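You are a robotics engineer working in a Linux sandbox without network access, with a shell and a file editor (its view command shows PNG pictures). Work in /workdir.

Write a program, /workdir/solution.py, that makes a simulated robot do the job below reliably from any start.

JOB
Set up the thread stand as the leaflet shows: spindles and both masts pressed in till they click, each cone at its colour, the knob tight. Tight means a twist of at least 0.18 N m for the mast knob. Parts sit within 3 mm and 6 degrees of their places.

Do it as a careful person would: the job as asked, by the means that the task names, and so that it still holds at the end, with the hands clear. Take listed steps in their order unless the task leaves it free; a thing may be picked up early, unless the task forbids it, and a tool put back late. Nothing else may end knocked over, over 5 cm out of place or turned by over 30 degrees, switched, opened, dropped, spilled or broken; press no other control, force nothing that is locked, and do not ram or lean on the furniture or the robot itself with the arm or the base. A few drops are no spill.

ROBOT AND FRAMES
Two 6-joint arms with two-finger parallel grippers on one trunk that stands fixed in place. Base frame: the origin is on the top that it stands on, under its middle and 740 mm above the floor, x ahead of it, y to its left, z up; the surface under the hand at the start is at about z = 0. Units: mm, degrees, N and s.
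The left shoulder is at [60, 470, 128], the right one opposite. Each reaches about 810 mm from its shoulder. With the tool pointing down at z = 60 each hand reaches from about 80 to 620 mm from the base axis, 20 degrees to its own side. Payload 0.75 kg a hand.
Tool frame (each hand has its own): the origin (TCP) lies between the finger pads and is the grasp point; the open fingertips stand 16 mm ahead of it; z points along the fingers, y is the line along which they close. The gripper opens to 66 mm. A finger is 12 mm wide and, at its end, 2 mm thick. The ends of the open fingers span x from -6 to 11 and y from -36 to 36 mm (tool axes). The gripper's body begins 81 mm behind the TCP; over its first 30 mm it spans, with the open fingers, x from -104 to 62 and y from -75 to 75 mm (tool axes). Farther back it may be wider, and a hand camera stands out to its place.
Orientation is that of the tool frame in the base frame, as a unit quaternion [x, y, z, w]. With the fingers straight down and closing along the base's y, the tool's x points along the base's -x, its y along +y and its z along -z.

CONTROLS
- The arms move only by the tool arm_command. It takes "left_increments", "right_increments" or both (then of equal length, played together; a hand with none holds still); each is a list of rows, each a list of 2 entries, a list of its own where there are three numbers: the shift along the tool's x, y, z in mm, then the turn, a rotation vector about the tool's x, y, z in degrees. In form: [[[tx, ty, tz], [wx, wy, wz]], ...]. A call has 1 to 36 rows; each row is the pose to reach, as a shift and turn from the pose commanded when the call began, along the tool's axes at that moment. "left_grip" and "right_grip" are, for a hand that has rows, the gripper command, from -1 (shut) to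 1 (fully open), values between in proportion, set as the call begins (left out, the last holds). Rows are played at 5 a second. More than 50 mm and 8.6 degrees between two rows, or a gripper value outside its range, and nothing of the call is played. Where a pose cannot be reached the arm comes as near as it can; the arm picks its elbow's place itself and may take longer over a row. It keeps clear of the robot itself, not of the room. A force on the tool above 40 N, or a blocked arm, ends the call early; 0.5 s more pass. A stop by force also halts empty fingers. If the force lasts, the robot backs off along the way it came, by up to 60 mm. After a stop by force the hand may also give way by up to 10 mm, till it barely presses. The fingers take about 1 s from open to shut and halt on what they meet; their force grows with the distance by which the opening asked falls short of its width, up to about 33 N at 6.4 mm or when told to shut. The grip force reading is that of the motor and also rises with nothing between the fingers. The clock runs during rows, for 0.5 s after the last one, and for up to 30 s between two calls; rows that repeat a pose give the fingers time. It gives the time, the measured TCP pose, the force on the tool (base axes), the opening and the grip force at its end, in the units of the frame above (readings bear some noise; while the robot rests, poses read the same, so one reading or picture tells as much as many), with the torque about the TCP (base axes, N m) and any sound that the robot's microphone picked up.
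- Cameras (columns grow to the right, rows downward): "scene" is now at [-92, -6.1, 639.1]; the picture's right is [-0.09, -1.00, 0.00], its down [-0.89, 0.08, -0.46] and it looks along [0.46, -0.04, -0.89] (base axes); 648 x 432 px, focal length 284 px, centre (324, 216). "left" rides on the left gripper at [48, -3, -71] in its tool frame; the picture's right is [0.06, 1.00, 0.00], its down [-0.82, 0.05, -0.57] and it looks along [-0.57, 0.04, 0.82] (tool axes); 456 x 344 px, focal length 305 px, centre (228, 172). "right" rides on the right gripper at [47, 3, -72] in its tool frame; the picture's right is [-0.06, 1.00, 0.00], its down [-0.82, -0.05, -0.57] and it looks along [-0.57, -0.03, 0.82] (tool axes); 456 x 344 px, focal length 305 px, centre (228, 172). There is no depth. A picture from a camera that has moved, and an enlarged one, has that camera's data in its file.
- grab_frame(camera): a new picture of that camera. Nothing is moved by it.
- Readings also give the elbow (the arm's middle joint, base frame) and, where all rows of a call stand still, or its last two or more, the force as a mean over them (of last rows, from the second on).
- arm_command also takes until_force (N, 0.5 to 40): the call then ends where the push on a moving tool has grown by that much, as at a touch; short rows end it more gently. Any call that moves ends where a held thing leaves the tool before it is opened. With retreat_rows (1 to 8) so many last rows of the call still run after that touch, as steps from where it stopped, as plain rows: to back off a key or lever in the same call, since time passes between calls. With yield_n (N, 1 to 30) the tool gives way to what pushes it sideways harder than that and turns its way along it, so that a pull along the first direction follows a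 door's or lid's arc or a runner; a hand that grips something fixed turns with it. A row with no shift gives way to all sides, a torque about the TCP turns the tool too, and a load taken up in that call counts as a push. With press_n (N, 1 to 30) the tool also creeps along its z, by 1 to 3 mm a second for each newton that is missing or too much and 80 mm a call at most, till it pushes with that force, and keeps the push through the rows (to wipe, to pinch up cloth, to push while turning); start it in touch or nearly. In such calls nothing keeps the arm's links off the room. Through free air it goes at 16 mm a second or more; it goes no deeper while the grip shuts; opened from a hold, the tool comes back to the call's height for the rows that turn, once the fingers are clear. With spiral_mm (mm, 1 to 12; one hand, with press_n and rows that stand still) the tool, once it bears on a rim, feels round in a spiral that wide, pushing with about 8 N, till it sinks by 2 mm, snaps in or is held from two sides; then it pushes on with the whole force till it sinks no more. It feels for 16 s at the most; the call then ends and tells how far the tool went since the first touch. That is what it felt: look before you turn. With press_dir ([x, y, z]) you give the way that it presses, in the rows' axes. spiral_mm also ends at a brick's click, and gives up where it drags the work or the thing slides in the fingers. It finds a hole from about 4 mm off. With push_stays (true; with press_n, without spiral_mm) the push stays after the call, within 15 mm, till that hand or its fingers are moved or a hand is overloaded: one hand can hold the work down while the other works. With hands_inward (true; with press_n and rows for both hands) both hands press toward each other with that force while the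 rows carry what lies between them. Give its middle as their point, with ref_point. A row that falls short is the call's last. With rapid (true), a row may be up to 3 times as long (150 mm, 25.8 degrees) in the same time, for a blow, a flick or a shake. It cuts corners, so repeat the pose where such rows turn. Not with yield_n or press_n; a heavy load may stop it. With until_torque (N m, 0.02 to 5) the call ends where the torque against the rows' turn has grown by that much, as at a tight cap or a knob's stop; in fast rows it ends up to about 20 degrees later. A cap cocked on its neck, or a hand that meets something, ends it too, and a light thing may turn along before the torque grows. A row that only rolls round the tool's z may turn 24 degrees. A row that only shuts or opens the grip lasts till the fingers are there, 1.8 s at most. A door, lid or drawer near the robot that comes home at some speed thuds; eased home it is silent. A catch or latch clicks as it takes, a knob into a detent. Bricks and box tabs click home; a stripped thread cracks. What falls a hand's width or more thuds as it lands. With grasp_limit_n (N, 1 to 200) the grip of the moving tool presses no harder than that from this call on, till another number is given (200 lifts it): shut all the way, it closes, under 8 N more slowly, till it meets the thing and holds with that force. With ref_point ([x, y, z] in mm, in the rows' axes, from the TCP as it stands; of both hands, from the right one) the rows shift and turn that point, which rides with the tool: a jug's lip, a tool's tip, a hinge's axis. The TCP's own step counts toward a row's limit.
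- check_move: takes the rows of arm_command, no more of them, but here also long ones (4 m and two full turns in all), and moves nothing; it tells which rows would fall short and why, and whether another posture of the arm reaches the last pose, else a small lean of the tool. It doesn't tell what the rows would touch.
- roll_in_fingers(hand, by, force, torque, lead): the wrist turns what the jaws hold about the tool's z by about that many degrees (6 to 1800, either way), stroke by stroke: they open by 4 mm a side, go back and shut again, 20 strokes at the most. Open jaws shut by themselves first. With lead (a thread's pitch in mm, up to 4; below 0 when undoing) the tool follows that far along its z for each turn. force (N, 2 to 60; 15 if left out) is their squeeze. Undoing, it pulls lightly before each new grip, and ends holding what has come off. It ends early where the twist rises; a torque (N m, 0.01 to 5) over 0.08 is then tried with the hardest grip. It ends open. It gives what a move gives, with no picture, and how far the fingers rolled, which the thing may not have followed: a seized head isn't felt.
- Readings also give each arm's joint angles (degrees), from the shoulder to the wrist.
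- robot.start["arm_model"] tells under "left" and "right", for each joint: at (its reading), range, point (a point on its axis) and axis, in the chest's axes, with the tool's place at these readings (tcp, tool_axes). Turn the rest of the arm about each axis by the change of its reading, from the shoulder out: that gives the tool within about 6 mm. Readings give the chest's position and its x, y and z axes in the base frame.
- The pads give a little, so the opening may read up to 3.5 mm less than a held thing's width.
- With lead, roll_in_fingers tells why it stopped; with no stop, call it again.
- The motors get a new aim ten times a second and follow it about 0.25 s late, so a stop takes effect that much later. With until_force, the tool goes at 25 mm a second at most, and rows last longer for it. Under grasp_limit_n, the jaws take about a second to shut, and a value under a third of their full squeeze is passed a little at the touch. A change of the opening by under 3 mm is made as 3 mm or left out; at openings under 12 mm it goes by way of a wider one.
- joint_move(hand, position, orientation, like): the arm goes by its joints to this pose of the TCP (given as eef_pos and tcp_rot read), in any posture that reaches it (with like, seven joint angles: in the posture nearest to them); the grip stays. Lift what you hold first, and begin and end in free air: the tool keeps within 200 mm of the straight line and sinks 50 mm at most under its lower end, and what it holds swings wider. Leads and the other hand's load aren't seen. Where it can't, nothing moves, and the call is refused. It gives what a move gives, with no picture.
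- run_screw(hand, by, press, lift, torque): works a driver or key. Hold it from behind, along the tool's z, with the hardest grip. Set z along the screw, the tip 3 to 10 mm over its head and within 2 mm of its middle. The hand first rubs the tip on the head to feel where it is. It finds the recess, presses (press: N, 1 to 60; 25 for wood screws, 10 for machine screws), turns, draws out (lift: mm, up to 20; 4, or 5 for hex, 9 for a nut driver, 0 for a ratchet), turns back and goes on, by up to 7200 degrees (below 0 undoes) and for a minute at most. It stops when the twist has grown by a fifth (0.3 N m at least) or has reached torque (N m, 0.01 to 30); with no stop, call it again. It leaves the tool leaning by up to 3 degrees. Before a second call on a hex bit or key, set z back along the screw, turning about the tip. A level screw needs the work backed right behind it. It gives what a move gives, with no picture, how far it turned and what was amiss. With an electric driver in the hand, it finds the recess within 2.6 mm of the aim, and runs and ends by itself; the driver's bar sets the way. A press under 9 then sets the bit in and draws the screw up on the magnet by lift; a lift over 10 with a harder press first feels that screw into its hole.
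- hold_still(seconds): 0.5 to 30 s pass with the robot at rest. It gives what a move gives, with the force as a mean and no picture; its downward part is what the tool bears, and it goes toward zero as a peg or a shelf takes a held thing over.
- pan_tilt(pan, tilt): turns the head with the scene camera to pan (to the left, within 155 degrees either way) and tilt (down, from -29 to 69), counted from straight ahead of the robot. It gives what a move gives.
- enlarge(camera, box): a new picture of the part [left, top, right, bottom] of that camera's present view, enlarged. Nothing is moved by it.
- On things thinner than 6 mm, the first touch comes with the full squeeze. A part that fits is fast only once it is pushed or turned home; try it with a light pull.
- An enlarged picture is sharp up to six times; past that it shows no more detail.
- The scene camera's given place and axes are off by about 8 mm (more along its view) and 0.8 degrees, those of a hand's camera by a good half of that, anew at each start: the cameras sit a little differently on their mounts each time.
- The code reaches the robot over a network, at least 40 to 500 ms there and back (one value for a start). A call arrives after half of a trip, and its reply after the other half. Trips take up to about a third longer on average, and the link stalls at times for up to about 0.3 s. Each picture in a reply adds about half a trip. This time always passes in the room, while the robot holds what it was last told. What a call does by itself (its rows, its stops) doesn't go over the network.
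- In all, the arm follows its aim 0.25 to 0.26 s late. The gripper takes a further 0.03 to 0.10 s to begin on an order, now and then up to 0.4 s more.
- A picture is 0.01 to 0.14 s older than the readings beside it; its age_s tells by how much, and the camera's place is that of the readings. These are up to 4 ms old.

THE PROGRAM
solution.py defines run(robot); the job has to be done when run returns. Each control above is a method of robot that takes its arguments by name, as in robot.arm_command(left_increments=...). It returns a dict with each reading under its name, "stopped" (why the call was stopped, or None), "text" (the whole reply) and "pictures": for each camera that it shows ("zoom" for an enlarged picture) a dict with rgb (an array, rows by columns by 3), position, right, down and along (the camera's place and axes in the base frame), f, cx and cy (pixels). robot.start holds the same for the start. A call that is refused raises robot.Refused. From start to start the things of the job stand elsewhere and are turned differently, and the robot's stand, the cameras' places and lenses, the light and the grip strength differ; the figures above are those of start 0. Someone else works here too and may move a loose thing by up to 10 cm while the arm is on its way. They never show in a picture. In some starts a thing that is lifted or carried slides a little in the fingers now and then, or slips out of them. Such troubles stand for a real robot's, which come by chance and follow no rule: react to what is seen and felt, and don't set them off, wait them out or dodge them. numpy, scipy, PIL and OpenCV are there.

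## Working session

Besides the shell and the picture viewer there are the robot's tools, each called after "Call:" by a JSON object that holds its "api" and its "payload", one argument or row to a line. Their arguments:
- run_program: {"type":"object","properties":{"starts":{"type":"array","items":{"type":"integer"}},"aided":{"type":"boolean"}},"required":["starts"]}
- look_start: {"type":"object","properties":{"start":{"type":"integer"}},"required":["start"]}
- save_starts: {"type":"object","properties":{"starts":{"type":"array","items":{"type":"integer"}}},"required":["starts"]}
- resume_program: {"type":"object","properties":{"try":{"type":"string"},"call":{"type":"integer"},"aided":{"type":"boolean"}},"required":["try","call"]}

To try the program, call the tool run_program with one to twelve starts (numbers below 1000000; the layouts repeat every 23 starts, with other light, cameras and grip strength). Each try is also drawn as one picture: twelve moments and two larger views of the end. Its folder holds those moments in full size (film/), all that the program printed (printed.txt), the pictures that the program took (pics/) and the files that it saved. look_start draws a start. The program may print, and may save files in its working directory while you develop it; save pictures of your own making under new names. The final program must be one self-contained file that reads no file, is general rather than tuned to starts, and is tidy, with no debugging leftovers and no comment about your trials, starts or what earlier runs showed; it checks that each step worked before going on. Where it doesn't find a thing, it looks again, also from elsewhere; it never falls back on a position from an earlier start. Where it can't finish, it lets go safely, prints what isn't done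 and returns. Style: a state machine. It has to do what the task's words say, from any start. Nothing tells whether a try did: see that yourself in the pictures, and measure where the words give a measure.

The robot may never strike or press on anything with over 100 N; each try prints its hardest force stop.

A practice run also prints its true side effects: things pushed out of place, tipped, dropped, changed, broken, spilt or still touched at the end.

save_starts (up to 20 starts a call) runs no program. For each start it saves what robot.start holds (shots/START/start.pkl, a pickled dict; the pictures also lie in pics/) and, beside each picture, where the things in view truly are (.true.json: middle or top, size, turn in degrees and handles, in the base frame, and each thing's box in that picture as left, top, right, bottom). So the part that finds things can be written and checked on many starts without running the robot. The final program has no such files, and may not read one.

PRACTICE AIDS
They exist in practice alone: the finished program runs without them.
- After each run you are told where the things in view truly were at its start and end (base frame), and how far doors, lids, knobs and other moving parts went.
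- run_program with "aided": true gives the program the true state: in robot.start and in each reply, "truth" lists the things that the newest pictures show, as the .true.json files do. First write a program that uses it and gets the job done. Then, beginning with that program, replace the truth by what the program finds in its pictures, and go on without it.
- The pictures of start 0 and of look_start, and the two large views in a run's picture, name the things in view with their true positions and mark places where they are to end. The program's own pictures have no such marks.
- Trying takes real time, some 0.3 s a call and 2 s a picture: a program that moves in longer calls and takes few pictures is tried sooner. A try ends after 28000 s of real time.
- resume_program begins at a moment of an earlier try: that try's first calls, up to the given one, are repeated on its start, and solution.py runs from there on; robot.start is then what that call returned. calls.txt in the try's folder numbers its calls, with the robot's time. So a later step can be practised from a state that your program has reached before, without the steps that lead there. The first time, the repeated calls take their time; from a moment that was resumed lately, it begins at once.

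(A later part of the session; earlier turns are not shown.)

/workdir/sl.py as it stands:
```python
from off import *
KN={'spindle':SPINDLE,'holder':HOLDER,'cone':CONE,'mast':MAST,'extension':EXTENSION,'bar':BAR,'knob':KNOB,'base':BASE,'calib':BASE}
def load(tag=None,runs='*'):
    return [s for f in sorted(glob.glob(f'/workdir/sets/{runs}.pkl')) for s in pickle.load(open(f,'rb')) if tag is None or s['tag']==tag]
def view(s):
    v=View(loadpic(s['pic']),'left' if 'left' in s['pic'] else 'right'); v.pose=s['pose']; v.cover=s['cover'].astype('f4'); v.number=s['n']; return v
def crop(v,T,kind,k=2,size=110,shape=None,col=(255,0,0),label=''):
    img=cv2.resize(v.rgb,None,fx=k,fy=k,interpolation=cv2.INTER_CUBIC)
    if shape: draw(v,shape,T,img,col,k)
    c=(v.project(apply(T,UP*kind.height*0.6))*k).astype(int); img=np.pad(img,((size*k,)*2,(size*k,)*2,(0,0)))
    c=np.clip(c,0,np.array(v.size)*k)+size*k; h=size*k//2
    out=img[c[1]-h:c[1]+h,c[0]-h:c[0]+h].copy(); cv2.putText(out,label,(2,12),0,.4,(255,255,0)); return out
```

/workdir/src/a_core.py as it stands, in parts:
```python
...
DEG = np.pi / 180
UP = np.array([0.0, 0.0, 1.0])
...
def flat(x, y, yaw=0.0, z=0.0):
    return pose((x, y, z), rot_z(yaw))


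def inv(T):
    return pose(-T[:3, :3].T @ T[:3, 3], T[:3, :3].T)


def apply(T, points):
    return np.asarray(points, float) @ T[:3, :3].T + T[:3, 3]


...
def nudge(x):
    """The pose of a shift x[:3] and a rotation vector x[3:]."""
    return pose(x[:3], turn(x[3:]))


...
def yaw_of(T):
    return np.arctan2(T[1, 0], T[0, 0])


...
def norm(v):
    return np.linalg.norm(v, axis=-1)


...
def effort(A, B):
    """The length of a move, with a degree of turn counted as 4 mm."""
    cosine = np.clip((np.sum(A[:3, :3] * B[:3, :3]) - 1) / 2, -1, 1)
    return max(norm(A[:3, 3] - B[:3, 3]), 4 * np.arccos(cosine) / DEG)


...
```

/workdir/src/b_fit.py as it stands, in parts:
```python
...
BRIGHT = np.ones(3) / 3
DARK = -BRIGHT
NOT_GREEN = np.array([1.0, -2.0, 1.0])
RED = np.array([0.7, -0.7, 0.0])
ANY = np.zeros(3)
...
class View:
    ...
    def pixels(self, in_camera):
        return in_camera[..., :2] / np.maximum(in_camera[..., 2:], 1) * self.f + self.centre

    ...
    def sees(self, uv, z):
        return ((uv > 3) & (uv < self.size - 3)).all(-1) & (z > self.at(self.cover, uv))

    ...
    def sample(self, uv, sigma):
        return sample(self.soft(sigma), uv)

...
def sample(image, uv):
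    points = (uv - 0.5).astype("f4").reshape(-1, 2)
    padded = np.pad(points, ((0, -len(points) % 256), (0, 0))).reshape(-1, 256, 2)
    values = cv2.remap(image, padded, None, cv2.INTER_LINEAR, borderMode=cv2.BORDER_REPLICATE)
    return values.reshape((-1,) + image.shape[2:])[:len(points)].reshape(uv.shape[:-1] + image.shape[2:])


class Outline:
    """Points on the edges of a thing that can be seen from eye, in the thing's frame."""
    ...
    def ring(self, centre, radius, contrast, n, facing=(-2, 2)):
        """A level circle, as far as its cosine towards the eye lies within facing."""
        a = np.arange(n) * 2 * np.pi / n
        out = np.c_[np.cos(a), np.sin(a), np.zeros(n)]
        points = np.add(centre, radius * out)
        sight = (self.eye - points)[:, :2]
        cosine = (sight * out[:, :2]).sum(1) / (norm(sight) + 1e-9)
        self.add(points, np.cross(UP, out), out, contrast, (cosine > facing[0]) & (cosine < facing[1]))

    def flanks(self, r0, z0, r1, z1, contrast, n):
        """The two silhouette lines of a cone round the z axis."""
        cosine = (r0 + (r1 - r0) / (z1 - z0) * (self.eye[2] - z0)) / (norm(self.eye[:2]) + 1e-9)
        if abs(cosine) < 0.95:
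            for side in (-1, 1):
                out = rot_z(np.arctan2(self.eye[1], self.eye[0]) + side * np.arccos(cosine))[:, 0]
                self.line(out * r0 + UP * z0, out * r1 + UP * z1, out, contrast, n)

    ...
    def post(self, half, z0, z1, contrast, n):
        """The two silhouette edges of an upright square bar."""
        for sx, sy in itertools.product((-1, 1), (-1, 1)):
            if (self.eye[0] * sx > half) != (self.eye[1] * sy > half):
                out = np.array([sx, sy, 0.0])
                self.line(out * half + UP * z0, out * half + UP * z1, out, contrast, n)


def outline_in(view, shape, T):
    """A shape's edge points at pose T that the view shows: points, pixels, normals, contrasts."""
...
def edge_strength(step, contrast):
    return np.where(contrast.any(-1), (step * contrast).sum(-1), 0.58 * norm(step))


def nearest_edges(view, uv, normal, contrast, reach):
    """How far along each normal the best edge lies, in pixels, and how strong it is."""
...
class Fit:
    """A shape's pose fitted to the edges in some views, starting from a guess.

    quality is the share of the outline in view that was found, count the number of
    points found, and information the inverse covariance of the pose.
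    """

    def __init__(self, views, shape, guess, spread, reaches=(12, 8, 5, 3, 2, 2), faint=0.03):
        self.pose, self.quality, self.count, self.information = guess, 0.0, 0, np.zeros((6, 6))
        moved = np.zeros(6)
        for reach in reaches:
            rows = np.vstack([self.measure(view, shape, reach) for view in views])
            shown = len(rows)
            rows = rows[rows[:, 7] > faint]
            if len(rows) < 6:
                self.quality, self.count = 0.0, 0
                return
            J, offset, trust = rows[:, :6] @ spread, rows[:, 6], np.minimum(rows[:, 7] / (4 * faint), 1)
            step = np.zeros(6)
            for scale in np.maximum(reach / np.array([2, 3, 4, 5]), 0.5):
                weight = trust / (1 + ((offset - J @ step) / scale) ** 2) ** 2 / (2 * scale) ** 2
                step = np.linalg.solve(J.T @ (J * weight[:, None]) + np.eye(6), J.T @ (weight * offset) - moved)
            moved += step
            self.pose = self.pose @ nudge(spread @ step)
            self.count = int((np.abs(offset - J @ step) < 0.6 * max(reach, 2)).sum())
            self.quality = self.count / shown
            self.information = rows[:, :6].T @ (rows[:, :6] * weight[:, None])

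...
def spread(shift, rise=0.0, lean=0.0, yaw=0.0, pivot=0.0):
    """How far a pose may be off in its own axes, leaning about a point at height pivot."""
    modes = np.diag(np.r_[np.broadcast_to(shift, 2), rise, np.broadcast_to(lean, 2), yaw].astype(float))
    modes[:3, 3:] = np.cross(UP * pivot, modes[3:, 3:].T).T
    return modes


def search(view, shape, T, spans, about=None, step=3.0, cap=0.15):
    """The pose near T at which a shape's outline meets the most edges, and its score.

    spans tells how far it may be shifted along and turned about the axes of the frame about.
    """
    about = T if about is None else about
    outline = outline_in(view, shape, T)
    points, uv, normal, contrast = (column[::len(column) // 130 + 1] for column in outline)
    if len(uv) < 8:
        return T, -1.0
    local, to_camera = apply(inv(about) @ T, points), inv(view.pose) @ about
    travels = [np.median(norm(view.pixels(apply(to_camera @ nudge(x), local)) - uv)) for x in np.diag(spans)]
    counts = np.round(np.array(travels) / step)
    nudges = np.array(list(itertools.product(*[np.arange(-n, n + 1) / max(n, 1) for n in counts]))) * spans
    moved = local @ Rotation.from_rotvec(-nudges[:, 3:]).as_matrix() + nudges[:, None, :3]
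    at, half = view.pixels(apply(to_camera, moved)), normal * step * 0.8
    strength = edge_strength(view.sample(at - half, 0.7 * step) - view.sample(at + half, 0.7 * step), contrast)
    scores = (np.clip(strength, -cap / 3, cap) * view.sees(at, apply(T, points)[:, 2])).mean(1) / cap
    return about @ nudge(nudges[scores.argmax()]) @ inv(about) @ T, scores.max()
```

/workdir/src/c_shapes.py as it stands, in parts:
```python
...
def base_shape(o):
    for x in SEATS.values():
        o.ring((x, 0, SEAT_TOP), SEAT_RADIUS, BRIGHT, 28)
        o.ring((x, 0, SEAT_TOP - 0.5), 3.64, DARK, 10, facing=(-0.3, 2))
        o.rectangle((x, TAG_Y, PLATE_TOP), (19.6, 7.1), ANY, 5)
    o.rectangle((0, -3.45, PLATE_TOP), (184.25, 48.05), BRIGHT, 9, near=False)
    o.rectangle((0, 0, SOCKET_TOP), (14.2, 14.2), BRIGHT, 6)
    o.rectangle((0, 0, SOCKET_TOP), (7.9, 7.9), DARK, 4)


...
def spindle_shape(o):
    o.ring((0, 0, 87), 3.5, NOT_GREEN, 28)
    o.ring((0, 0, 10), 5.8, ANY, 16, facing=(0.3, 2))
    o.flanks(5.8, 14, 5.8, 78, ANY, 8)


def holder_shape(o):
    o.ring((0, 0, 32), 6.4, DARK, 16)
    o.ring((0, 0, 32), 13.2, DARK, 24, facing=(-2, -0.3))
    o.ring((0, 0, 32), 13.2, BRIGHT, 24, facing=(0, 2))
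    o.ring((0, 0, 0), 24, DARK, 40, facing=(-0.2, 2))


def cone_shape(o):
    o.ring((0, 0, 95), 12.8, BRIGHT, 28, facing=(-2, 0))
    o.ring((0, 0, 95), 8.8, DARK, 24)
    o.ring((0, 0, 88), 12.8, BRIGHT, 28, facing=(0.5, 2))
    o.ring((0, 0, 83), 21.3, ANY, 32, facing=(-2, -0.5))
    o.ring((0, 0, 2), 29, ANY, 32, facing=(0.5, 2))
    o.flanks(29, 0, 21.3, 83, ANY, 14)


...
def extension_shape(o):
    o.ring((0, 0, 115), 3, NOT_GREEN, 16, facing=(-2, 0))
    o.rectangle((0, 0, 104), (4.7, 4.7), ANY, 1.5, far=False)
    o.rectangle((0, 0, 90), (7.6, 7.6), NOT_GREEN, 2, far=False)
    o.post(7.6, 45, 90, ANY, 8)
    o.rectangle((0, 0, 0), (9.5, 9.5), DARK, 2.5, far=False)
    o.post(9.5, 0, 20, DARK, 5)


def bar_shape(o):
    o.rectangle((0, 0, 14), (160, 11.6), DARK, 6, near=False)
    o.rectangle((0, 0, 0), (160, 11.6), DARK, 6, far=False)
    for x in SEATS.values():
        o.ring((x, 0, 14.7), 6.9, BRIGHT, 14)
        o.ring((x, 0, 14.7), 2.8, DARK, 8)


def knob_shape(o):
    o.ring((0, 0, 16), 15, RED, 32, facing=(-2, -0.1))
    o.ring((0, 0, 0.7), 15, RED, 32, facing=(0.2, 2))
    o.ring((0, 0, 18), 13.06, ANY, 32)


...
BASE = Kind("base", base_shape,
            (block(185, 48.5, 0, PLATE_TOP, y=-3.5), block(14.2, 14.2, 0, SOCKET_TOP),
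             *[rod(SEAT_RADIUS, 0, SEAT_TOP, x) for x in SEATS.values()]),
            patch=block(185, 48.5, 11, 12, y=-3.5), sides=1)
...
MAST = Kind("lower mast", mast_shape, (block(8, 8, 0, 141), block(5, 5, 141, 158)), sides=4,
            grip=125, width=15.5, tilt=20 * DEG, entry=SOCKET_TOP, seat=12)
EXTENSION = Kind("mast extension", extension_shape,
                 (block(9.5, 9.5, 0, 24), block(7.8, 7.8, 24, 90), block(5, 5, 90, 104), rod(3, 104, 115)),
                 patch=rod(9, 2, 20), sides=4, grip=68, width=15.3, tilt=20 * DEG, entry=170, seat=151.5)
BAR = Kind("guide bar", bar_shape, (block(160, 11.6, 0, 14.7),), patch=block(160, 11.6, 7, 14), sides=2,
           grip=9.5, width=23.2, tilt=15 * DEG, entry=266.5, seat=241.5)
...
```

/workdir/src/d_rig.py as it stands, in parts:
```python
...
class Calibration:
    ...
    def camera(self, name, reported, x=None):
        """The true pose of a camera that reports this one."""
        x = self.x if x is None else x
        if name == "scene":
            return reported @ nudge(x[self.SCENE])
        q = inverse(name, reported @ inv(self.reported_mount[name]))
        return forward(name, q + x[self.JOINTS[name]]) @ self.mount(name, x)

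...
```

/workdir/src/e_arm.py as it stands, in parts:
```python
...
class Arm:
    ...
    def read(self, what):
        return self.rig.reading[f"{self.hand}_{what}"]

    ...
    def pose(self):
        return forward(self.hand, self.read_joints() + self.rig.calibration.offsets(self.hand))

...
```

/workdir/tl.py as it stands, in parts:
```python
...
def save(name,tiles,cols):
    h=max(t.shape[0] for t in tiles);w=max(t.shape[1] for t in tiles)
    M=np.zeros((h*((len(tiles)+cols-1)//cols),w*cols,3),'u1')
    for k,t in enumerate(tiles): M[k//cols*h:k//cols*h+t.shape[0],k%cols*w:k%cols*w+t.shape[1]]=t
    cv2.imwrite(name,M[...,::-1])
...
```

View /workdir/view/m.png

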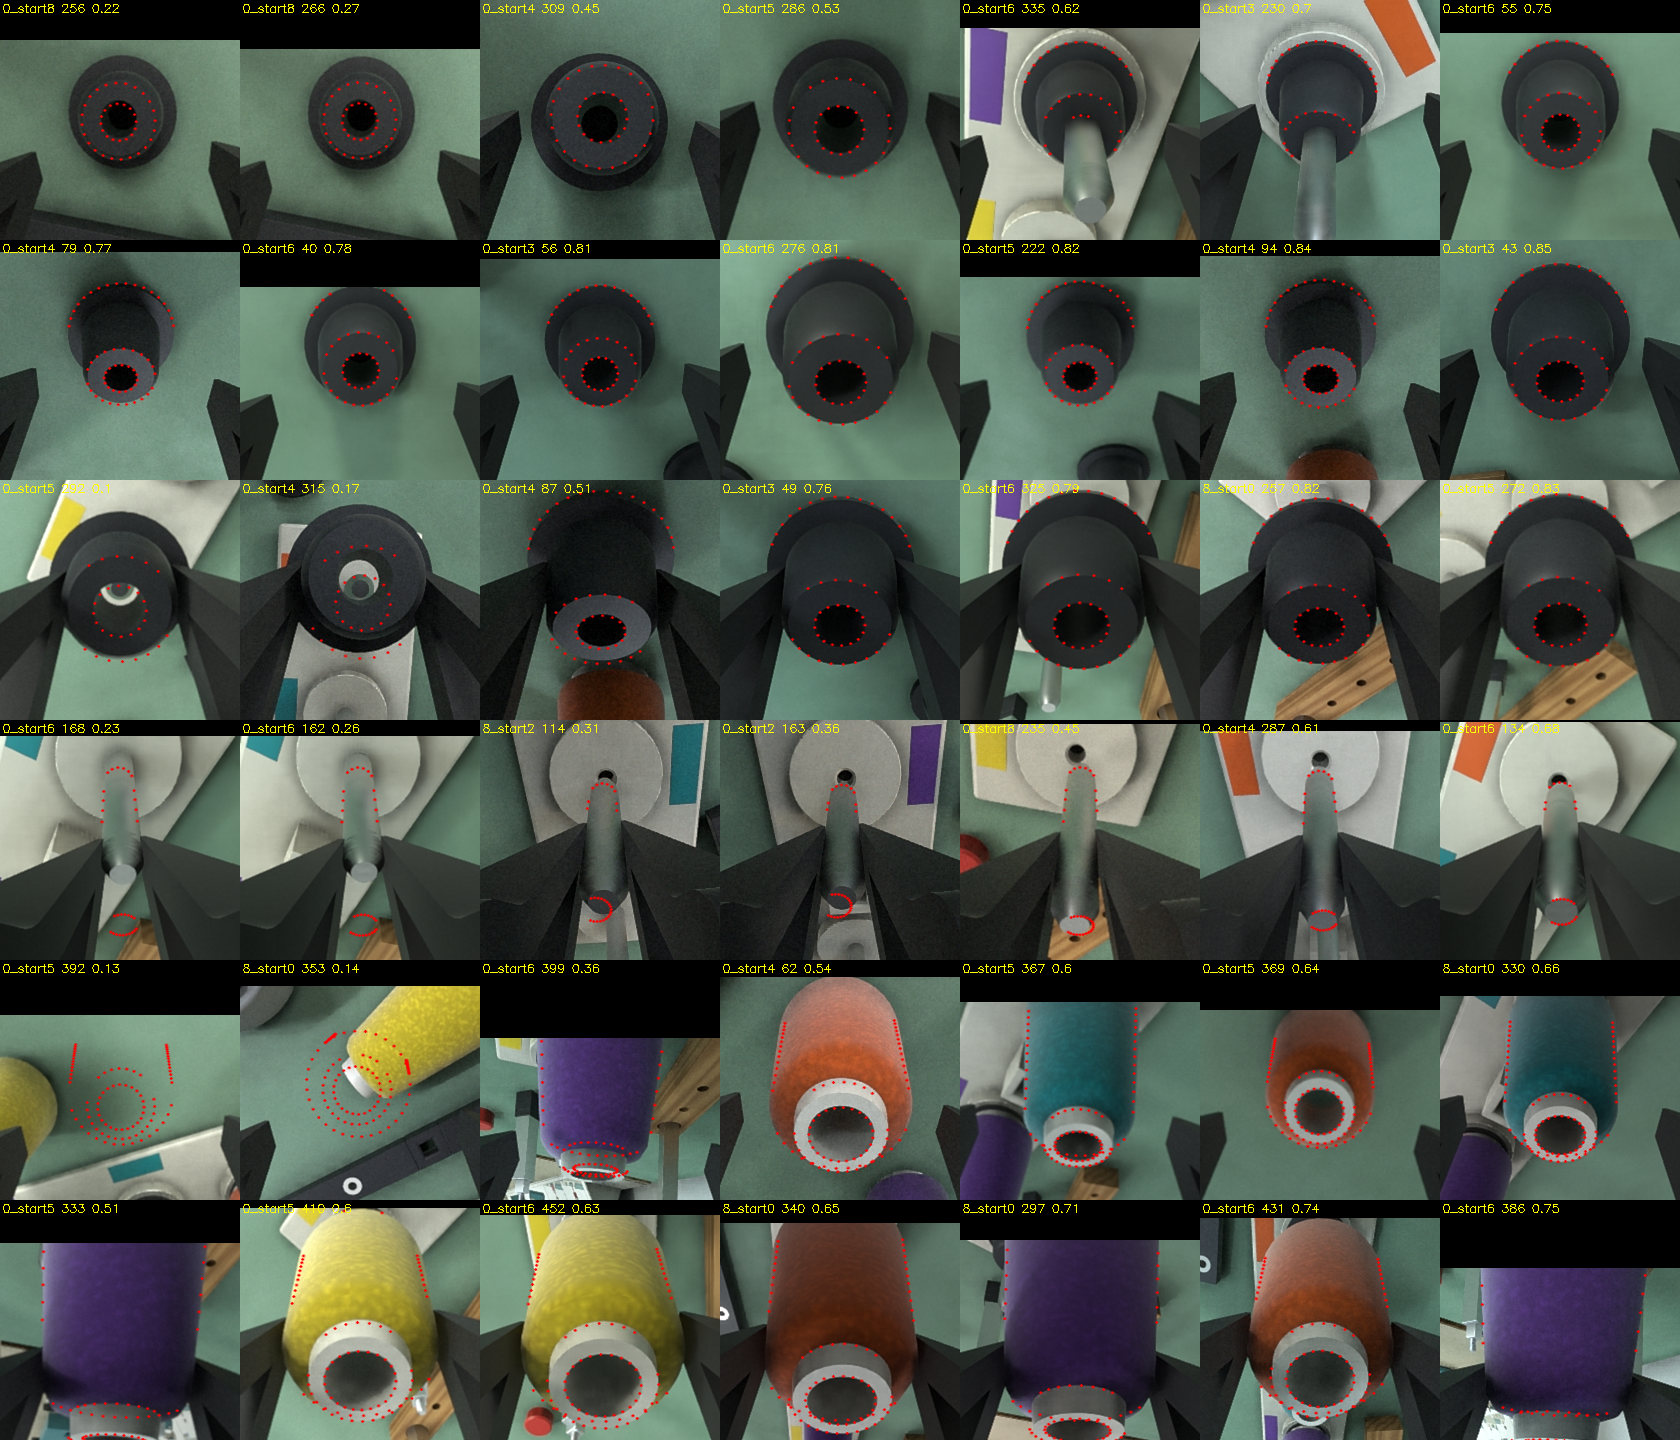

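```bash
cd /workdir && cp -r src src_bak7 && python3 - <<'E'
import re
p='src/b_fit.py'; s=open(p).read()
s=s.replace("""NOT_GREEN = np.array([1.0, -2.0, 1.0])
""","""GREY = np.array([0.55, -1.95, 1.4])     # against the table's green and the rack's wood, lit or in shadow
BLACK = GREY + 0.4 * DARK
""")
s=s.replace("""        sight = (self.eye - points)[:, :2]
        cosine = (sight * out[:, :2]).sum(1) / (norm(sight) + 1e-9)
""","""        cosine = ((self.eye - points) * out).sum(1) / norm(self.eye - points)
""")
s=s.replace("""    quality is the share of the outline in view that was found, count the number of
    points found, and information the inverse covariance of the pose.""","""    quality is the share of the outline in view that was found, faint edges counting less,
    count the number of points found, and information the inverse covariance of the pose.""")
s=s.replace("""            self.count = int((np.abs(offset - J @ step) < 0.6 * max(reach, 2)).sum())
            self.quality = self.count / shown
""","""            found = np.abs(offset - J @ step) < 0.6 * max(reach, 2)
            self.count, self.quality = int(found.sum()), np.sqrt(trust[found]).sum() / shown
""")
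a=s.index("def search(")
s=s[:a]+'''def search(view, shape, T, spans, about=None, step=3.0, count=1, cap=0.25):
    """The poses near T at which a shape's outline meets the most edges, with their scores.

    spans tells how far it may be shifted along and turned about the axes of the frame about.
    """
    about = T if about is None else about
    outline = outline_in(view, shape, T)
    points, uv, normal, contrast = (column[::len(column) // 130 + 1] for column in outline)
    if len(uv) < 8:
        return [(T, -1.0)]
    local, to_camera = apply(inv(about) @ T, points), inv(view.pose) @ about
    travels = np.array([np.median(norm(view.pixels(apply(to_camera @ nudge(x), local)) - uv)) for x in np.diag(spans)])
    while np.prod(2 * np.round(travels / step) + 1) > 12000:
        step *= 1.15
    steps = [np.arange(-n, n + 1) / max(n, 1) for n in np.round(travels / step)]
    nudges = np.array(list(itertools.product(*steps))) * spans
    moved = local @ Rotation.from_rotvec(-nudges[:, 3:]).as_matrix() + nudges[:, None, :3]
    at, half, sigma = view.pixels(apply(to_camera, moved)), normal * step * 0.8, round(0.7 * step, 1)
    strength = edge_strength(view.sample(at - half, sigma) - view.sample(at + half, sigma), contrast)
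    scores = (np.clip(strength, -cap / 3, cap) * view.sees(at, apply(T, points)[:, 2])).mean(1) / cap
    best = []
    for _ in range(count):
        i = scores.argmax()
        best.append((about @ nudge(nudges[i]) @ inv(about) @ T, scores[i]))
        scores[np.abs(((at - at[i]) * normal).sum(-1)).mean(1) < 1.5 * step] = -1
    return best


def locate(view, shape, guess, spans, loose, about=None):
    """The best fit of a shape, tried at the guess and at the likeliest poses within spans of it."""
    starts = [guess] + [T for T, _ in search(view, shape, guess, spans, about, count=4)]
    fits = [Fit([view], shape, T, loose, reaches=(6, 4, 3, 2, 2)) for T in starts]
    expected = 0.7 * len(outline_in(view, shape, guess)[0])
    for fit in fits:
        fit.quality *= min(1, (len(outline_in(view, shape, fit.pose)[0]) + 1) / (expected + 1))
    return max(fits, key=lambda fit: fit.quality - 0.002 * effort(fit.pose, guess))
'''
open(p,'w').write(s)
p='src/c_shapes.py'; s=open(p).read()
s=s.replace("NOT_GREEN","GREY")
s=s.replace("DARK, 10, facing=(-0.3, 2))","DARK, 10, facing=(-0.2, 2))")
s=s.replace("ANY, 16, facing=(0.3, 2))","ANY, 16, facing=(0.1, 2))")
s=s.replace("""    o.ring((0, 0, 32), 13.2, DARK, 24, facing=(-2, -0.3))
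    o.ring((0, 0, 32), 13.2, BRIGHT, 24, facing=(0, 2))
    o.ring((0, 0, 0), 24, DARK, 40, facing=(-0.2, 2))
""","""    o.ring((0, 0, 32), 13.2, BLACK, 24, facing=(-2, -0.4))
    o.ring((0, 0, 32), 13.2, BRIGHT, 16, facing=(-0.1, 2))
    o.ring((0, 0, 4), 24, BLACK, 40, facing=(-0.3, 0))
    o.ring((0, 0, 0), 24, BLACK, 40, facing=(0, 2))
""")
s=s.replace("BRIGHT, 28, facing=(0.5, 2))","BRIGHT, 28, facing=(0.15, 2))").replace("ANY, 32, facing=(-2, -0.5))","ANY, 32, facing=(-2, -0.2))").replace("o.ring((0, 0, 2), 29, ANY, 32, facing=(0.5, 2))","o.ring((0, 0, 2), 29, ANY, 32, facing=(0, 2))")
s=s.replace("(9.5, 9.5), DARK","(9.5, 9.5), BLACK").replace("o.post(9.5, 0, 20, DARK","o.post(9.5, 0, 20, BLACK").replace("(160, 11.6), DARK","(160, 11.6), BLACK")
s=s.replace("RED, 32, facing=(-2, -0.1))","RED, 32, facing=(-2, 0))").replace("RED, 32, facing=(0.2, 2))","RED, 32, facing=(0.05, 2))")
open(p,'w').write(s)
E
cat > t_sight.py <<'E'
import sys,time
from sl import *
def sight(v,kind,guess,span):
    yaw = span * {BAR: 0.004, MAST: 0.005, EXTENSION: 0.025, BASE:0.005}.get(kind, 0)
    return locate(v,kind.shape,guess,(span,span,0,0,0,yaw),spread(3, 0.5, 0.3 * DEG, yaw, kind.grip))
if __name__!='x':
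  rng=np.random.default_rng(0); bad=[]
  for tag in sys.argv[1:]:
    kind=KN[tag]; S=load(tag); n=ok=0; qs=[]; wq=[]; t0=time.time()
    for s in S:
        v=view(s); ref=max((sight(v,kind,g,6) for g in (s['guess'],s['fit'])),key=lambda f:f.quality); qs.append(ref.quality); miss=0
        R=flat(*apply(ref.pose,UP*kind.grip)[:2],yaw_of(ref.pose),s['guess'][2,3])
        for k in range(3):
            g=R@flat(*rng.uniform(-10,10,2),rng.uniform(-1,1)*{BAR:.03,MAST:.05,EXTENSION:.25,BASE:.03}.get(kind,0)); f=sight(v,kind,g,14); n+=1
            if norm(apply(f.pose,UP*kind.grip)-apply(ref.pose,UP*kind.grip))<1.5: ok+=1
            else: miss+=1; wq.append(round(float(f.quality),2))
        if miss or ref.quality<.5: bad.append(crop(v,ref.pose,kind,1,240,shape=kind.shape,label=f"{s['run'][2:]} {s['n']} q{ref.quality:.2f} m{miss}"))
    print(tag,f'{ok}/{n}','q',np.percentile(qs,[0,5,25,50,90]),'wrong q',sorted(wq)[::-1][:12],'%.2fs'%((time.time()-t0)/len(S)/5))
  if bad: save('view/m.png',bad[:42],7)
E
python3 t_sight.py spindle holder cone bar knob mast extension
```

```text
spindle 300/306 q [0.48 0.52 0.68 0.75 0.87] wrong q [0.59, 0.57, 0.47, 0.46, 0.44, 0.29] 0.06s
holder 174/174 q [0.47 0.6  0.81 0.89 0.96] wrong q [] 0.06s
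cone 129/141 q [0.13 0.4  0.61 0.65 0.77] wrong q [0.8, 0.71, 0.67, 0.46, 0.46, 0.46, 0.25, 0.19, 0.18, 0.11, 0.11, 0.1] 0.08s
bar 62/66 q [0.08 0.65 0.79 0.9  1.  ] wrong q [0.84, 0.82, 0.78, 0.43] 0.13s
knob 21/21 q [0.72 0.74 0.8  0.82 0.86] wrong q [] 0.06s
mast 18/18 q [0.62 0.64 0.71 0.75 0.87] wrong q [] 0.08s
extension 17/18 q [0.54 0.54 0.58 0.71 0.83] wrong q [0.48] 0.13s
```

View /workdir/view/m.png

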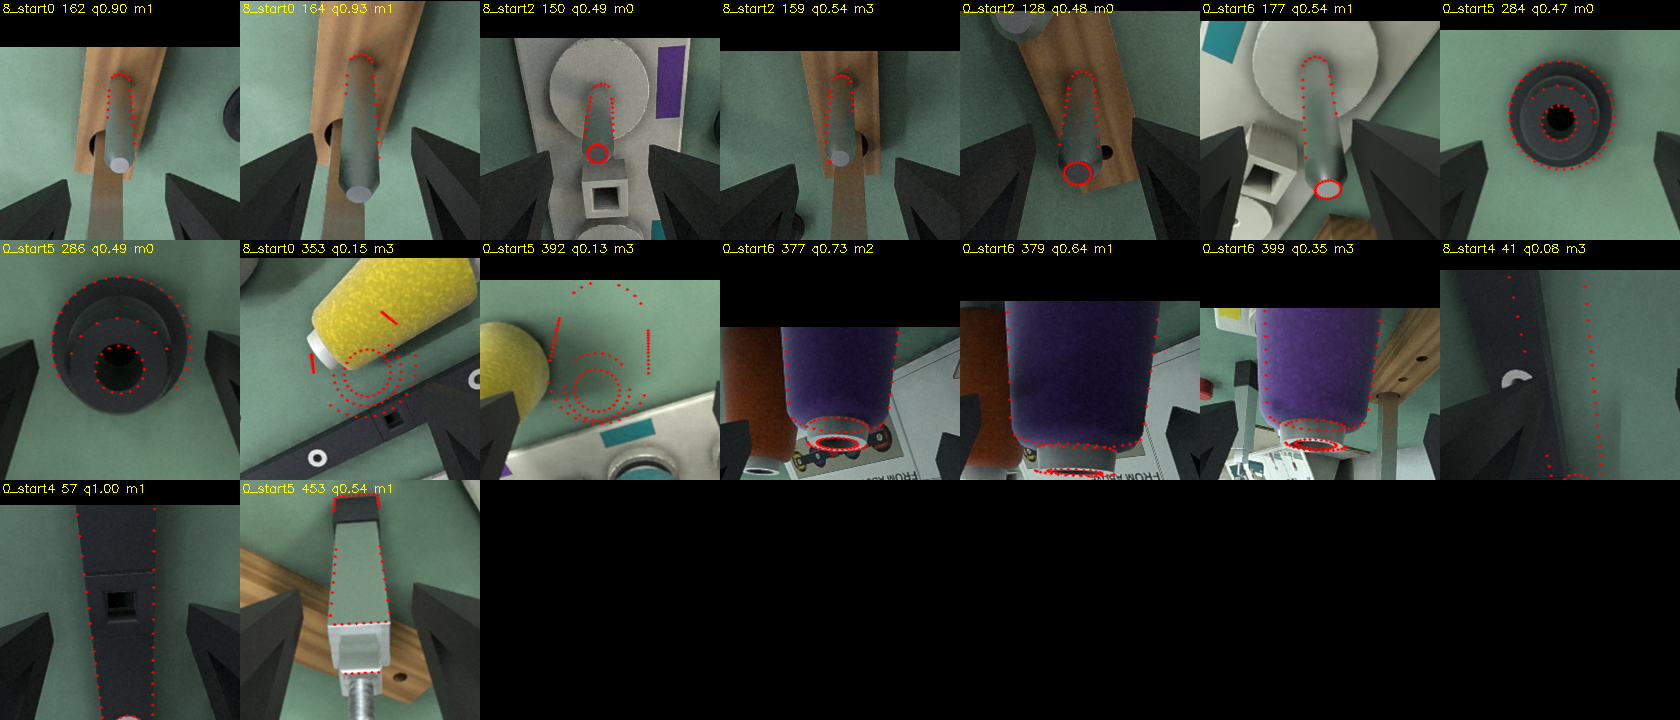

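```bash
cd /workdir && cat > t_z.py <<'E'
from sl import *
for run in ('030_start3','030_start4','030_start5','030_start6','030_start8'):
  for s in load(runs=run):
    if s['tag'] not in ('holder','knob','bar','base'): continue
    kind=KN[s['tag']]; v=view(s)
    if s['q']<.45: continue
    f=Fit([v],kind.shape,s['fit'],spread(4,6,0.3*DEG,0.02*bool(kind.sides),kind.grip),reaches=(8,6,4,3,2,2))
    sd=np.sqrt(np.linalg.inv(f.information[:3,:3]+1e-4*np.eye(3))[2,2])
    print(run[-6:],s['n'],s['tag'][:4],v.camera[0],'q %.2f'%f.quality,'at',s['fit'][:3,3].round(),'d',(f.pose[:3,3]-s['fit'][:3,3]).round(1),'sd %.1f'%sd)
E
python3 t_z.py | awk '{printf "%s%s",$0,(NR%2?"  |  ":"\n")}' | sed 's/  */ /g' | cut -c1-200
```

```text
start3 41 hold r q 0.90 at [ 260. -268. -0.] d [ 0.3 0. -1. ] sd 0.4 | start3 43 hold r q 0.91 at [ 260. -268. -0.] d [ 0.3 0.1 -0.6] sd 0.2
start3 56 hold r q 0.90 at [ 419. -225. -0.] d [ 0.4 -0. -1.2] sd 0.4 | start3 59 base l q 0.88 at [297. -6. 0.] d [-0.1 -0.3 0.1] sd 0.2
start3 69 base l q 0.93 at [260. -42. 0.] d [ 0.2 -0.3 -0.2] sd 0.2 | start3 71 base l q 0.92 at [260. -41. 0.] d [-0. -0. 0.1] sd 0.2
start3 80 base l q 0.94 at [249. -67. 0.] d [ 0. -0. 0.] sd 0.2 | start3 110 base r q 1.00 at [249. -67. 0.] d [ 0.2 0.1 -0.4] sd 0.5
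start3 136 base r q 0.96 at [249. -67. 0.] d [-0. 0. 0.] sd 0.3 | start3 163 base r q 0.98 at [249. -67. 0.] d [ 0.3 -0.1 -0.5] sd 0.3
start3 192 base r q 1.00 at [248. -68. 0.] d [ 0.4 -0.2 -0.7] sd 0.5 | start3 210 hold r q 0.88 at [ 419. -225. -0.] d [ 0.5 0.2 -1.2] sd 0.4
start3 212 hold r q 0.91 at [ 419. -225. -0.] d [ 0.3 0.1 -0.6] sd 0.2 | start3 230 hold r q 0.75 at [208. 72. 23.] d [ 0.3 0.5 -1.2] sd 0.6
start3 233 hold r q 0.96 at [ 10. -194. 0.] d [ 0.2 -0.1 -0.6] sd 0.4 | start3 235 hold r q 0.93 at [ 10. -194. 0.] d [ 0.2 -0.1 -0.5] sd 0.3
start3 241 base r q 1.00 at [249. -68. 0.] d [ 0. -0. -0.4] sd 0.5 | start4 41 bar r q 0.90 at [244. -17. 0.] d [ 0. -0.2 0.3] sd 0.4
start4 43 bar r q 0.92 at [244. -17. -0.] d [ 0.2 -1.9 1.6] sd 0.5 | start4 57 bar r q 1.00 at [ 317. -360. -0.] d [-0.4 0.3 0.8] sd 0.4
start4 79 hold l q 1.00 at [145. -61. -0.] d [-1. -0.6 -2.5] sd 0.4 | start4 81 hold l q 0.94 at [145. -61. -0.] d [-0.7 -0.3 -1.7] sd 0.2
start4 94 hold l q 0.99 at [165. 148. 0.] d [-0.4 -0.4 -1.2] sd 0.4 | start4 98 knob r q 0.84 at [ 171. -230. -0.] d [-0. 0. -0.1] sd 0.5
start4 100 knob r q 0.84 at [ 171. -230. 0.] d [-0. -0. 0.] sd 0.4 | start4 114 knob r q 0.73 at [ 345. -450. 0.] d [ 0.2 0.1 -1.5] sd 0.5
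start4 116 base r q 0.93 at [371. 61. 0.] d [-0. 0.2 -0.3] sd 0.2 | start4 128 base r q 0.93 at [297. 74. 0.] d [ 0. 0. -0.2] sd 0.2
start4 130 base r q 0.87 at [296. 75. -0.] d [ 0.1 -0. -0.2] sd 0.3 | start4 139 base r q 0.97 at [273. 49. 0.] d [-0. -0.1 0. ] sd 0.3
start4 142 base l q 0.87 at [273. 48. 0.] d [-0.1 -0. 0.4] sd 0.3 | start4 154 base l q 0.91 at [234. -79. 0.] d [ 0.2 -0. -0.5] sd 0.3
start4 157 base r q 0.95 at [234. -78. 0.] d [ 0.1 0.1 -0.3] sd 0.2 | start4 167 base r q 0.93 at [206. -55. 0.] d [ 0. -0. 0.] sd 0.2
start4 199 base r q 1.00 at [206. -56. 0.] d [-0. -0.3 0.4] sd 0.5 | start4 225 base r q 0.98 at [205. -56. 0.] d [ 0. -0. -0.1] sd 0.4
start4 251 base r q 0.97 at [205. -56. 0.] d [ 0.2 0.2 -0.4] sd 0.4 | start4 287 base r q 0.90 at [206. -56. 0.] d [ 0.4 0.4 -0.9] sd 0.4
start4 307 hold l q 1.00 at [164. 150. -0.] d [-0.1 0.1 -1.3] sd 0.5 | start4 309 hold l q 0.93 at [164. 150. 0.] d [ 0.1 -0. -1.1] sd 0.3
start4 315 base l q 0.91 at [204. -58. 0.] d [ 1. 1.2 -2.4] sd 0.5 | start5 41 base r q 0.93 at [372. 34. 0.] d [-0.2 0. 0.8] sd 0.2
start5 51 base r q 0.93 at [340. -20. 0.] d [ 0.6 -0.3 1.1] sd 0.3 | start5 53 base r q 0.93 at [341. -20. 0.] d [-0. 0. 0.] sd 0.3
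start5 62 base r q 0.92 at [325. -51. 0.] d [-0.3 0.2 -0.5] sd 0.3 | start5 65 base l q 0.92 at [325. -51. 0.] d [-0.4 -0.1 -0.7] sd 0.3
start5 74 base l q 0.92 at [309. -73. -0.] d [-0.3 -0.2 -0.9] sd 0.3 | start5 76 base l q 0.88 at [308. -72. 0.] d [ 0.2 -0.4 -1. ] sd 0.3
start5 85 base l q 0.93 at [290. -99. -0.] d [ 0.2 -0.3 -0.9] sd 0.4 | start5 116 base r q 1.00 at [290. -99. 0.] d [-0. -0. 0.1] sd 0.5
start5 142 base r q 0.90 at [ 290. -100. 0.] d [-0.2 0.5 0.6] sd 0.3 | start5 170 base r q 0.95 at [289. -99. 0.] d [-0.1 0.3 0.3] sd 0.3
start5 199 base r q 0.98 at [289. -99. 0.] d [ 0.2 -0.2 -0.6] sd 0.9 | start5 222 hold l q 0.97 at [ 153. -110. -0.] d [-0.2 -0.9 -2.2] sd 0.4
start5 224 hold l q 0.96 at [ 153. -110. -0.] d [-0.1 -0.5 -1. ] sd 0.2 | start5 230 base l q 0.85 at [290. -99. 0.] d [-0. -0.2 -0.3] sd 0.3
start5 240 hold l q 0.77 at [326. 42. 23.] d [-0.1 -0.7 -1.9] sd 0.7 | start5 243 hold r q 0.90 at [ 158. -202. 0.] d [ 0.1 0.2 -0.7] sd 0.4
start5 245 hold r q 0.88 at [ 158. -202. 0.] d [ 0.1 0.2 -0.3] sd 0.3 | start5 251 base r q 0.95 at [ 290. -100. 0.] d [0. 0.1 0.2] sd 0.4
start5 262 hold r q 0.80 at [305. -42. 23.] d [ 0.2 -0.2 -1.2] sd 0.8 | start5 264 hold r q 0.91 at [ 183. -307. -0.] d [ 0.1 0.4 -1.4] sd 0.4
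start5 266 hold r q 0.89 at [ 183. -307. -0.] d [ 0. 0.3 -0.8] sd 0.3 | start5 272 base r q 0.93 at [ 290. -100. 0.] d [ 0.1 -0.1 -0.3] sd 0.3
start5 282 hold r q 0.78 at [ 275. -158. 23.] d [ 0.2 -0.2 -1.5] sd 0.7 | start5 284 hold r q 0.96 at [ 576. -158. 0.] d [-0.6 -0.2 -4.5] sd 0.5
start5 286 hold r q 0.98 at [ 576. -157. -0.] d [-0.4 -0.4 -3.3] sd 0.4 | start5 292 base r q 0.97 at [ 289. -100. 0.] d [ 0.5 -0.2 -0.8] sd 0.6
start5 303 hold r q 0.80 at [ 254. -240. 23.] d [-0.5 0.1 -2.3] sd 0.5 | start5 355 base l q 1.00 at [ 290. -100. 0.] d [0.4 0.6 1. ] sd 2.4
start5 459 base r q 1.00 at [291. -99. 0.] d [ 0.3 -0.8 2.6] sd 1.5 | start5 479 bar r q 0.99 at [153. 82. 0.] d [-1.1 -2.2 2.5] sd 0.4
start5 481 bar r q 1.00 at [153. 83. 0.] d [-1.6 -3.6 3.2] sd 0.4 | start6 40 hold r q 0.87 at [ 282. -209. -0.] d [ 0.3 -0.2 -1.1] sd 0.4
start6 42 hold r q 0.91 at [ 282. -209. -0.] d [ 0.3 -0.2 -0.8] sd 0.2 | start6 55 hold r q 0.89 at [ 196. -209. -0.] d [ 0.3 -0.1 -0.8] sd 0.4
start6 58 base l q 0.89 at [300. 50. 0.] d [-0. -0.1 -0.8] sd 0.3 | start6 68 base l q 1.00 at [290. -19. 0.] d [-0. -0. -0.5] sd 0.3
start6 70 base l q 0.89 at [289. -19. -0.] d [ 0.4 0. -0.6] sd 0.3 | start6 79 base l q 1.00 at [285. -48. -0.] d [ 0. -0.1 -0.6] sd 0.3
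start6 82 base r q 0.95 at [284. -49. -0.] d [ 0.3 0.4 -0.9] sd 0.2 | start6 92 base r q 0.90 at [ 319. -102. -0.] d [-0.1 0. -0.4] sd 0.2
start6 95 base l q 0.92 at [ 317. -101. -0.] d [ 0.2 -0.3 -0.3] sd 0.2 | start6 104 base l q 0.93 at [ 303. -104. 0.] d [ 0. -0. 0.2] sd 0.2
start6 134 base r q 0.96 at [ 304. -104. 0.] d [-0. -0.1 -0.1] sd 0.4 | start6 162 base r q 1.00 at [ 304. -104. 0.] d [ 0. -0.1 -0.2] sd 0.4
start6 168 base r q 1.00 at [ 304. -104. 0.] d [ 0. -0.1 -0.3] sd 0.4 | start6 218 base r q 0.99 at [ 304. -104. 0.] d [ 0.2 -0.2 -0.5] sd 0.4
start6 256 base r q 0.99 at [ 304. -104. 0.] d [ 0. -0.1 -0.3] sd 0.5 | start6 274 hold r q 0.90 at [ 196. -209. -0.] d [ 0.2 -0.2 -0.8] sd 0.4
start6 276 hold r q 0.90 at [ 196. -209. -0.] d [ 0.2 -0.1 -0.4] sd 0.3 | start6 282 base r q 0.98 at [ 304. -105. 0.] d [-0.1 0. 0.4] sd 0.5
start6 293 hold r q 0.77 at [249. 29. 23.] d [ 0.1 -0.1 -1.4] sd 0.6 | start6 296 hold l q 0.92 at [415. -3. 0.] d [ 0.2 -0.3 -0.5] sd 0.4
start6 298 hold l q 0.90 at [415. -3. 0.] d [ 0.1 -0.1 -0.2] sd 0.3 | start6 304 base l q 0.91 at [ 303. -105. 0.] d [ 0. -0. 0.1] sd 0.4
start6 314 hold l q 0.80 at [280. -49. 23.] d [ 0.2 -0.2 -0.6] sd 0.8 | start6 317 hold r q 0.90 at [ 202. -310. -0.] d [ 0.2 -0.2 -0.8] sd 0.4
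start6 319 hold r q 0.90 at [ 202. -310. -0.] d [ 0.1 -0.1 -0.3] sd 0.3 | start6 325 base r q 1.00 at [ 305. -105. 0.] d [-0.2 0. 0.6] sd 0.7
start6 335 hold r q 0.74 at [ 327. -160. 23.] d [ 0.1 -0.2 -1.4] sd 0.7 | start6 337 hold r q 0.94 at [ 501. -378. -0.] d [ 0. -0.2 -0.6] sd 0.4
start6 339 hold r q 0.96 at [ 501. -377. -0.] d [ 0. -0.3 -0.4] sd 0.3 | start6 345 base r q 1.00 at [ 305. -105. 0.] d [0.1 0.1 0.6] sd 0.7
start6 355 hold r q 0.84 at [ 360. -239. 23.] d [ 0.1 -0.2 -1.3] sd 0.7 | start6 431 base l q 1.00 at [ 303. -104. 0.] d [-0.2 0.9 1. ] sd 1.0
start6 520 bar r q 0.98 at [140. 114. 0.] d [ 0.6 -1.7 1.6] sd 0.5 | start6 522 bar r q 0.99 at [140. 114. 0.] d [ 0.6 -1.7 1.2] sd 0.3
start6 537 bar r q 0.79 at [ 304. -106. 242.] d [-0.2 0.4 -0.4] sd 0.4 | start6 539 knob r q 0.82 at [ 354. -435. -0.] d [ 0. 0.1 -0.2] sd 0.5
start6 541 knob r q 0.88 at [ 354. -436. -0.] d [ 0. 0.1 -0.2] sd 0.3 | start6 555 knob r q 0.72 at [ 304. -105. 261.] d [-0. 0.1 -0.2] sd 0.4
start6 557 knob r q 0.84 at [ 304. -105. 261.] d [-0.1 -0.1 0.2] sd 0.5 | start8 41 bar r q 0.91 at [199. 31. 0.] d [ 0.2 -0.3 0.4] sd 0.5
start8 43 bar r q 0.92 at [199. 31. 0.] d [ 0.3 -0.5 0.6] sd 0.4 | start8 56 bar r q 0.88 at [ 179. -193. 0.] d [ 0.2 -0.2 0.4] sd 0.4
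start8 59 base l q 0.88 at [341. 43. 0.] d [-0.1 -0.2 0.2] sd 0.2 | start8 94 base l q 0.87 at [306. 8. 0.] d [ 0.1 -0.4 -0.1] sd 0.2
start8 107 base l q 0.92 at [247. -61. 0.] d [ 0.2 -0.2 0. ] sd 0.2 | start8 110 base r q 0.92 at [247. -61. 0.] d [ 0. -0.1 0.1] sd 0.2
start8 119 base r q 0.93 at [237. -68. 0.] d [-0.1 0.1 -0.1] sd 0.2 | start8 151 base r q 0.93 at [237. -68. 0.] d [-0. -0. 0.] sd 0.4
start8 178 base r q 1.00 at [237. -68. 0.] d [ 0. -0.1 -0.2] sd 0.3 | start8 208 base r q 0.99 at [236. -69. 0.] d [ 0.1 -0.1 -0.3] sd 0.4
start8 235 base r q 0.99 at [235. -69. 0.] d [ 0.1 0. -0. ] sd 0.5 | 
```

```bash
cd /workdir && cat > t_res.py <<'E'
from sl import *
import collections,sys
for tag in sys.argv[1:]:
  kind=KN[tag.split('_')[-1]]; R=collections.defaultdict(list)
  for s in load(tag,'030*'):
    if s['q']<.5: continue
    v=view(s); f=Fit([v],kind.shape,s['fit'],spread(3,1,0.3*DEG,0.02*bool(kind.sides),kind.grip),reaches=(6,4,3,2,2))
    o=Outline((inv(f.pose)@v.pose)[:3,3]); kind.shape(o)
    for rows in o.rows:
        if not len(rows): continue
        def sh(o2): o2.rows=[rows]
        p,uv,n,c=outline_in(v,sh,f.pose)
        if not len(p): continue
        off,st=nearest_edges(v,uv,n,c,5); d=apply(inv(v.pose)@f.pose,p)[:,2]/v.f
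        ring=np.ptp(norm(rows[:,:2]-rows[:,:2].mean(0)*(kind is BAR)))<.3
        key=(round(rows[:,2].mean()),round(float(np.abs(rows[:,:2]).max() if kind.sides and kind is not BAR else np.abs(rows[:,1]).max() if kind is BAR else norm(rows[:,:2]).mean())),tuple(rows[0,9:].round(1)))
        R[key]+=list(zip(off*d,st,np.abs(off)<1.2))
  for k,r in sorted(R.items()):
    r=np.array(r)
    if len(r)>15: print(tag,'z,r',k[:2],np.array(k[2]),len(r),'off mm',np.percentile(r[:,0],[25,50,75]),'strength',np.percentile(r[:,1],[10,50,90]),'inl %.2f'%r[:,2].mean())
E
python3 t_res.py spindle held_spindle holder cone held_cone knob mast extension bar
```

```text
spindle z,r (10, 6) [0. 0. 0.] 426 off mm [-0.22 -0.    0.33] strength [0.05 0.09 0.17] inl 0.70
spindle z,r (46, 6) [0. 0. 0.] 1193 off mm [0.04 0.13 0.33] strength [0.05 0.12 0.24] inl 0.84
spindle z,r (87, 4) [ 0.6 -2.   1.4] 2100 off mm [-0.01  0.05  0.21] strength [0.04 0.09 0.14] inl 0.91
held_spindle z,r (10, 6) [0. 0. 0.] 116 off mm [-0.05  0.02  1.33] strength [0.09 0.16 0.48] inl 0.55
held_spindle z,r (46, 6) [0. 0. 0.] 130 off mm [0.01 0.06 0.15] strength [0.09 0.18 0.27] inl 0.97
held_spindle z,r (87, 4) [ 0.6 -2.   1.4] 345 off mm [-0.01  0.02  0.14] strength [0.02 0.05 0.14] inl 0.81
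holder z,r (0, 24) [ 0.4 -2.1  1.3] 513 off mm [-0.07 -0.02  0.02] strength [0.15 0.23 0.27] inl 0.99
holder z,r (4, 24) [ 0.4 -2.1  1.3] 555 off mm [-0.17 -0.05  0.01] strength [0.18 0.25 0.29] inl 0.93
holder z,r (32, 6) [-0.3 -0.3 -0.3] 558 off mm [-0.01  0.03  0.07] strength [0.22 0.45 0.71] inl 0.94
holder z,r (32, 13) [0.3 0.3 0.3] 317 off mm [-0.09  0.03  0.83] strength [0.01 0.05 0.26] inl 0.49
holder z,r (32, 13) [ 0.4 -2.1  1.3] 215 off mm [-0.28 -0.13 -0.05] strength [0.18 0.25 0.3 ] inl 0.87
cone z,r (2, 29) [0. 0. 0.] 42 off mm [-0.61 -0.09  0.51] strength [0.08 0.27 0.33] inl 0.52
cone z,r (42, 25) [0. 0. 0.] 777 off mm [0.18 0.73 1.27] strength [0.08 0.24 0.36] inl 0.37
cone z,r (83, 21) [0. 0. 0.] 497 off mm [-0.51 -0.03  0.14] strength [0.11 0.21 0.52] inl 0.57
cone z,r (88, 13) [0.3 0.3 0.3] 258 off mm [0.08 0.67 0.79] strength [0.18 0.3  0.47] inl 0.36
cone z,r (95, 9) [-0.3 -0.3 -0.3] 768 off mm [-0.15 -0.02  0.03] strength [0.29 0.53 0.85] inl 0.87
cone z,r (95, 13) [0.3 0.3 0.3] 532 off mm [-0.07 -0.02  0.04] strength [0.19 0.33 0.6 ] inl 0.92
held_cone z,r (2, 29) [0. 0. 0.] 19 off mm [-0.99 -0.39  0.07] strength [0.02 0.08 0.15] inl 0.42
held_cone z,r (42, 25) [0. 0. 0.] 191 off mm [-0.02  0.09  0.97] strength [0.08 0.21 0.33] inl 0.62
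held_cone z,r (83, 21) [0. 0. 0.] 140 off mm [-0.47 -0.01  0.39] strength [0.04 0.2  0.44] inl 0.45
held_cone z,r (88, 13) [0.3 0.3 0.3] 98 off mm [0.04 0.36 0.58] strength [0.18 0.34 0.49] inl 0.40
held_cone z,r (95, 9) [-0.3 -0.3 -0.3] 264 off mm [-0.06 -0.    0.04] strength [0.22 0.47 0.72] inl 0.89
held_cone z,r (95, 13) [0.3 0.3 0.3] 190 off mm [-0.15 -0.04  0.03] strength [0.09 0.25 0.63] inl 0.79
knob z,r (1, 15) [ 0.7 -0.7  0. ] 80 off mm [-0.03  0.02  0.23] strength [0.19 0.28 0.36] inl 0.88
knob z,r (16, 15) [ 0.7 -0.7  0. ] 134 off mm [-0.2  -0.07  0.  ] strength [0.26 0.3  0.36] inl 0.84
knob z,r (18, 13) [0. 0. 0.] 224 off mm [-0.01  0.08  0.64] strength [0.07 0.26 0.35] inl 0.70
mast z,r (73, 8) [0. 0. 0.] 212 off mm [-0.01  0.07  0.21] strength [0.09 0.24 0.72] inl 0.91
mast z,r (141, 8) [ 0.6 -2.   1.4] 48 off mm [-0.05  0.    0.07] strength [0.08 0.11 0.14] inl 1.00
mast z,r (158, 5) [ 0.6 -2.   1.4] 144 off mm [-0.36  0.01  0.37] strength [0.03 0.1  0.13] inl 0.54
extension z,r (0, 10) [ 0.4 -2.1  1.3] 30 off mm [-1.06 -0.81 -0.15] strength [0.13 0.17 0.19] inl 0.43
extension z,r (10, 10) [ 0.4 -2.1  1.3] 49 off mm [-0.57 -0.21 -0.01] strength [0.1  0.14 0.19] inl 0.80
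extension z,r (68, 8) [0. 0. 0.] 96 off mm [0.01 0.24 0.76] strength [0.04 0.22 0.43] inl 0.59
extension z,r (90, 8) [ 0.6 -2.   1.4] 56 off mm [-0.06 -0.02  0.06] strength [0.08 0.12 0.14] inl 0.86
extension z,r (104, 5) [0. 0. 0.] 54 off mm [-0.04  0.02  0.15] strength [0.12 0.28 0.38] inl 0.83
extension z,r (115, 3) [ 0.6 -2.   1.4] 51 off mm [-0.33 -0.01  0.1 ] strength [0.1  0.13 0.16] inl 0.57
bar z,r (14, 8) [ 0.4 -2.1  1.3] 36 off mm [-0.32 -0.25 -0.17] strength [0.13 0.28 0.3 ] inl 0.89
bar z,r (14, 12) [ 0.4 -2.1  1.3] 856 off mm [0.   0.06 0.27] strength [0.1  0.21 0.27] inl 0.85
bar z,r (15, 3) [-0.3 -0.3 -0.3] 200 off mm [-0.05  0.03  0.09] strength [0.34 0.52 0.75] inl 0.99
bar z,r (15, 7) [0.3 0.3 0.3] 347 off mm [-0.08  0.02  0.13] strength [0.65 0.71 0.76] inl 1.00
```

```bash
cd /workdir && cat > t_cone.py <<'E'
from sl import *
S=[(view(s),s['fit']) for t in('cone','held_cone') for s in load(t) if s['q']>.5][::2]
def mk(p):
    def sh(o):
        o.ring((0, 0, 95), 12.8, BRIGHT, 28, facing=(-2, 0))
        o.ring((0, 0, 95), 8.8, DARK, 24)
        o.ring((0, 0, p[0]), 12.8, BRIGHT, 28, facing=(0.15, 2))
        o.ring((0, 0, p[1]), p[2], ANY, 32, facing=(-2, -0.2))
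        o.ring((0, 0, p[3]), p[4], ANY, 32, facing=(0, 2))
        o.flanks(p[5], 8, p[6], 78, ANY, 14)
    return sh
def q(p): return np.mean([Fit([v],mk(p),T,spread(2,1,0.5*DEG,0,76),reaches=(4,3,2,2)).quality for v,T in S])
p=np.array([88,83,21.3,2,29,28.3,21.8]); b=q(p); print(b)
for st in (1,.5,.25):
  for it in range(2):
    for i in range(7):
        for d in (st,-st):
            while True:
                p2=p.copy(); p2[i]+=d; c=q(p2)
                if c>b+1e-4: p,b=p2,c
                else: break
  print(p,b)
E
time python3 t_cone.py
```

```text
0.7023358712148168
[87.  83.  21.3  4.  32.  29.3 21.8] 0.806658526622366
[86.5 82.5 21.3  4.  32.  29.8 21.8] 0.8331799502806222
[86.5  82.75 21.3   4.   32.   29.8  21.8 ] 0.840820660610579
real	0m25.038s
user	0m24.532s
sys	0m0.371s
```

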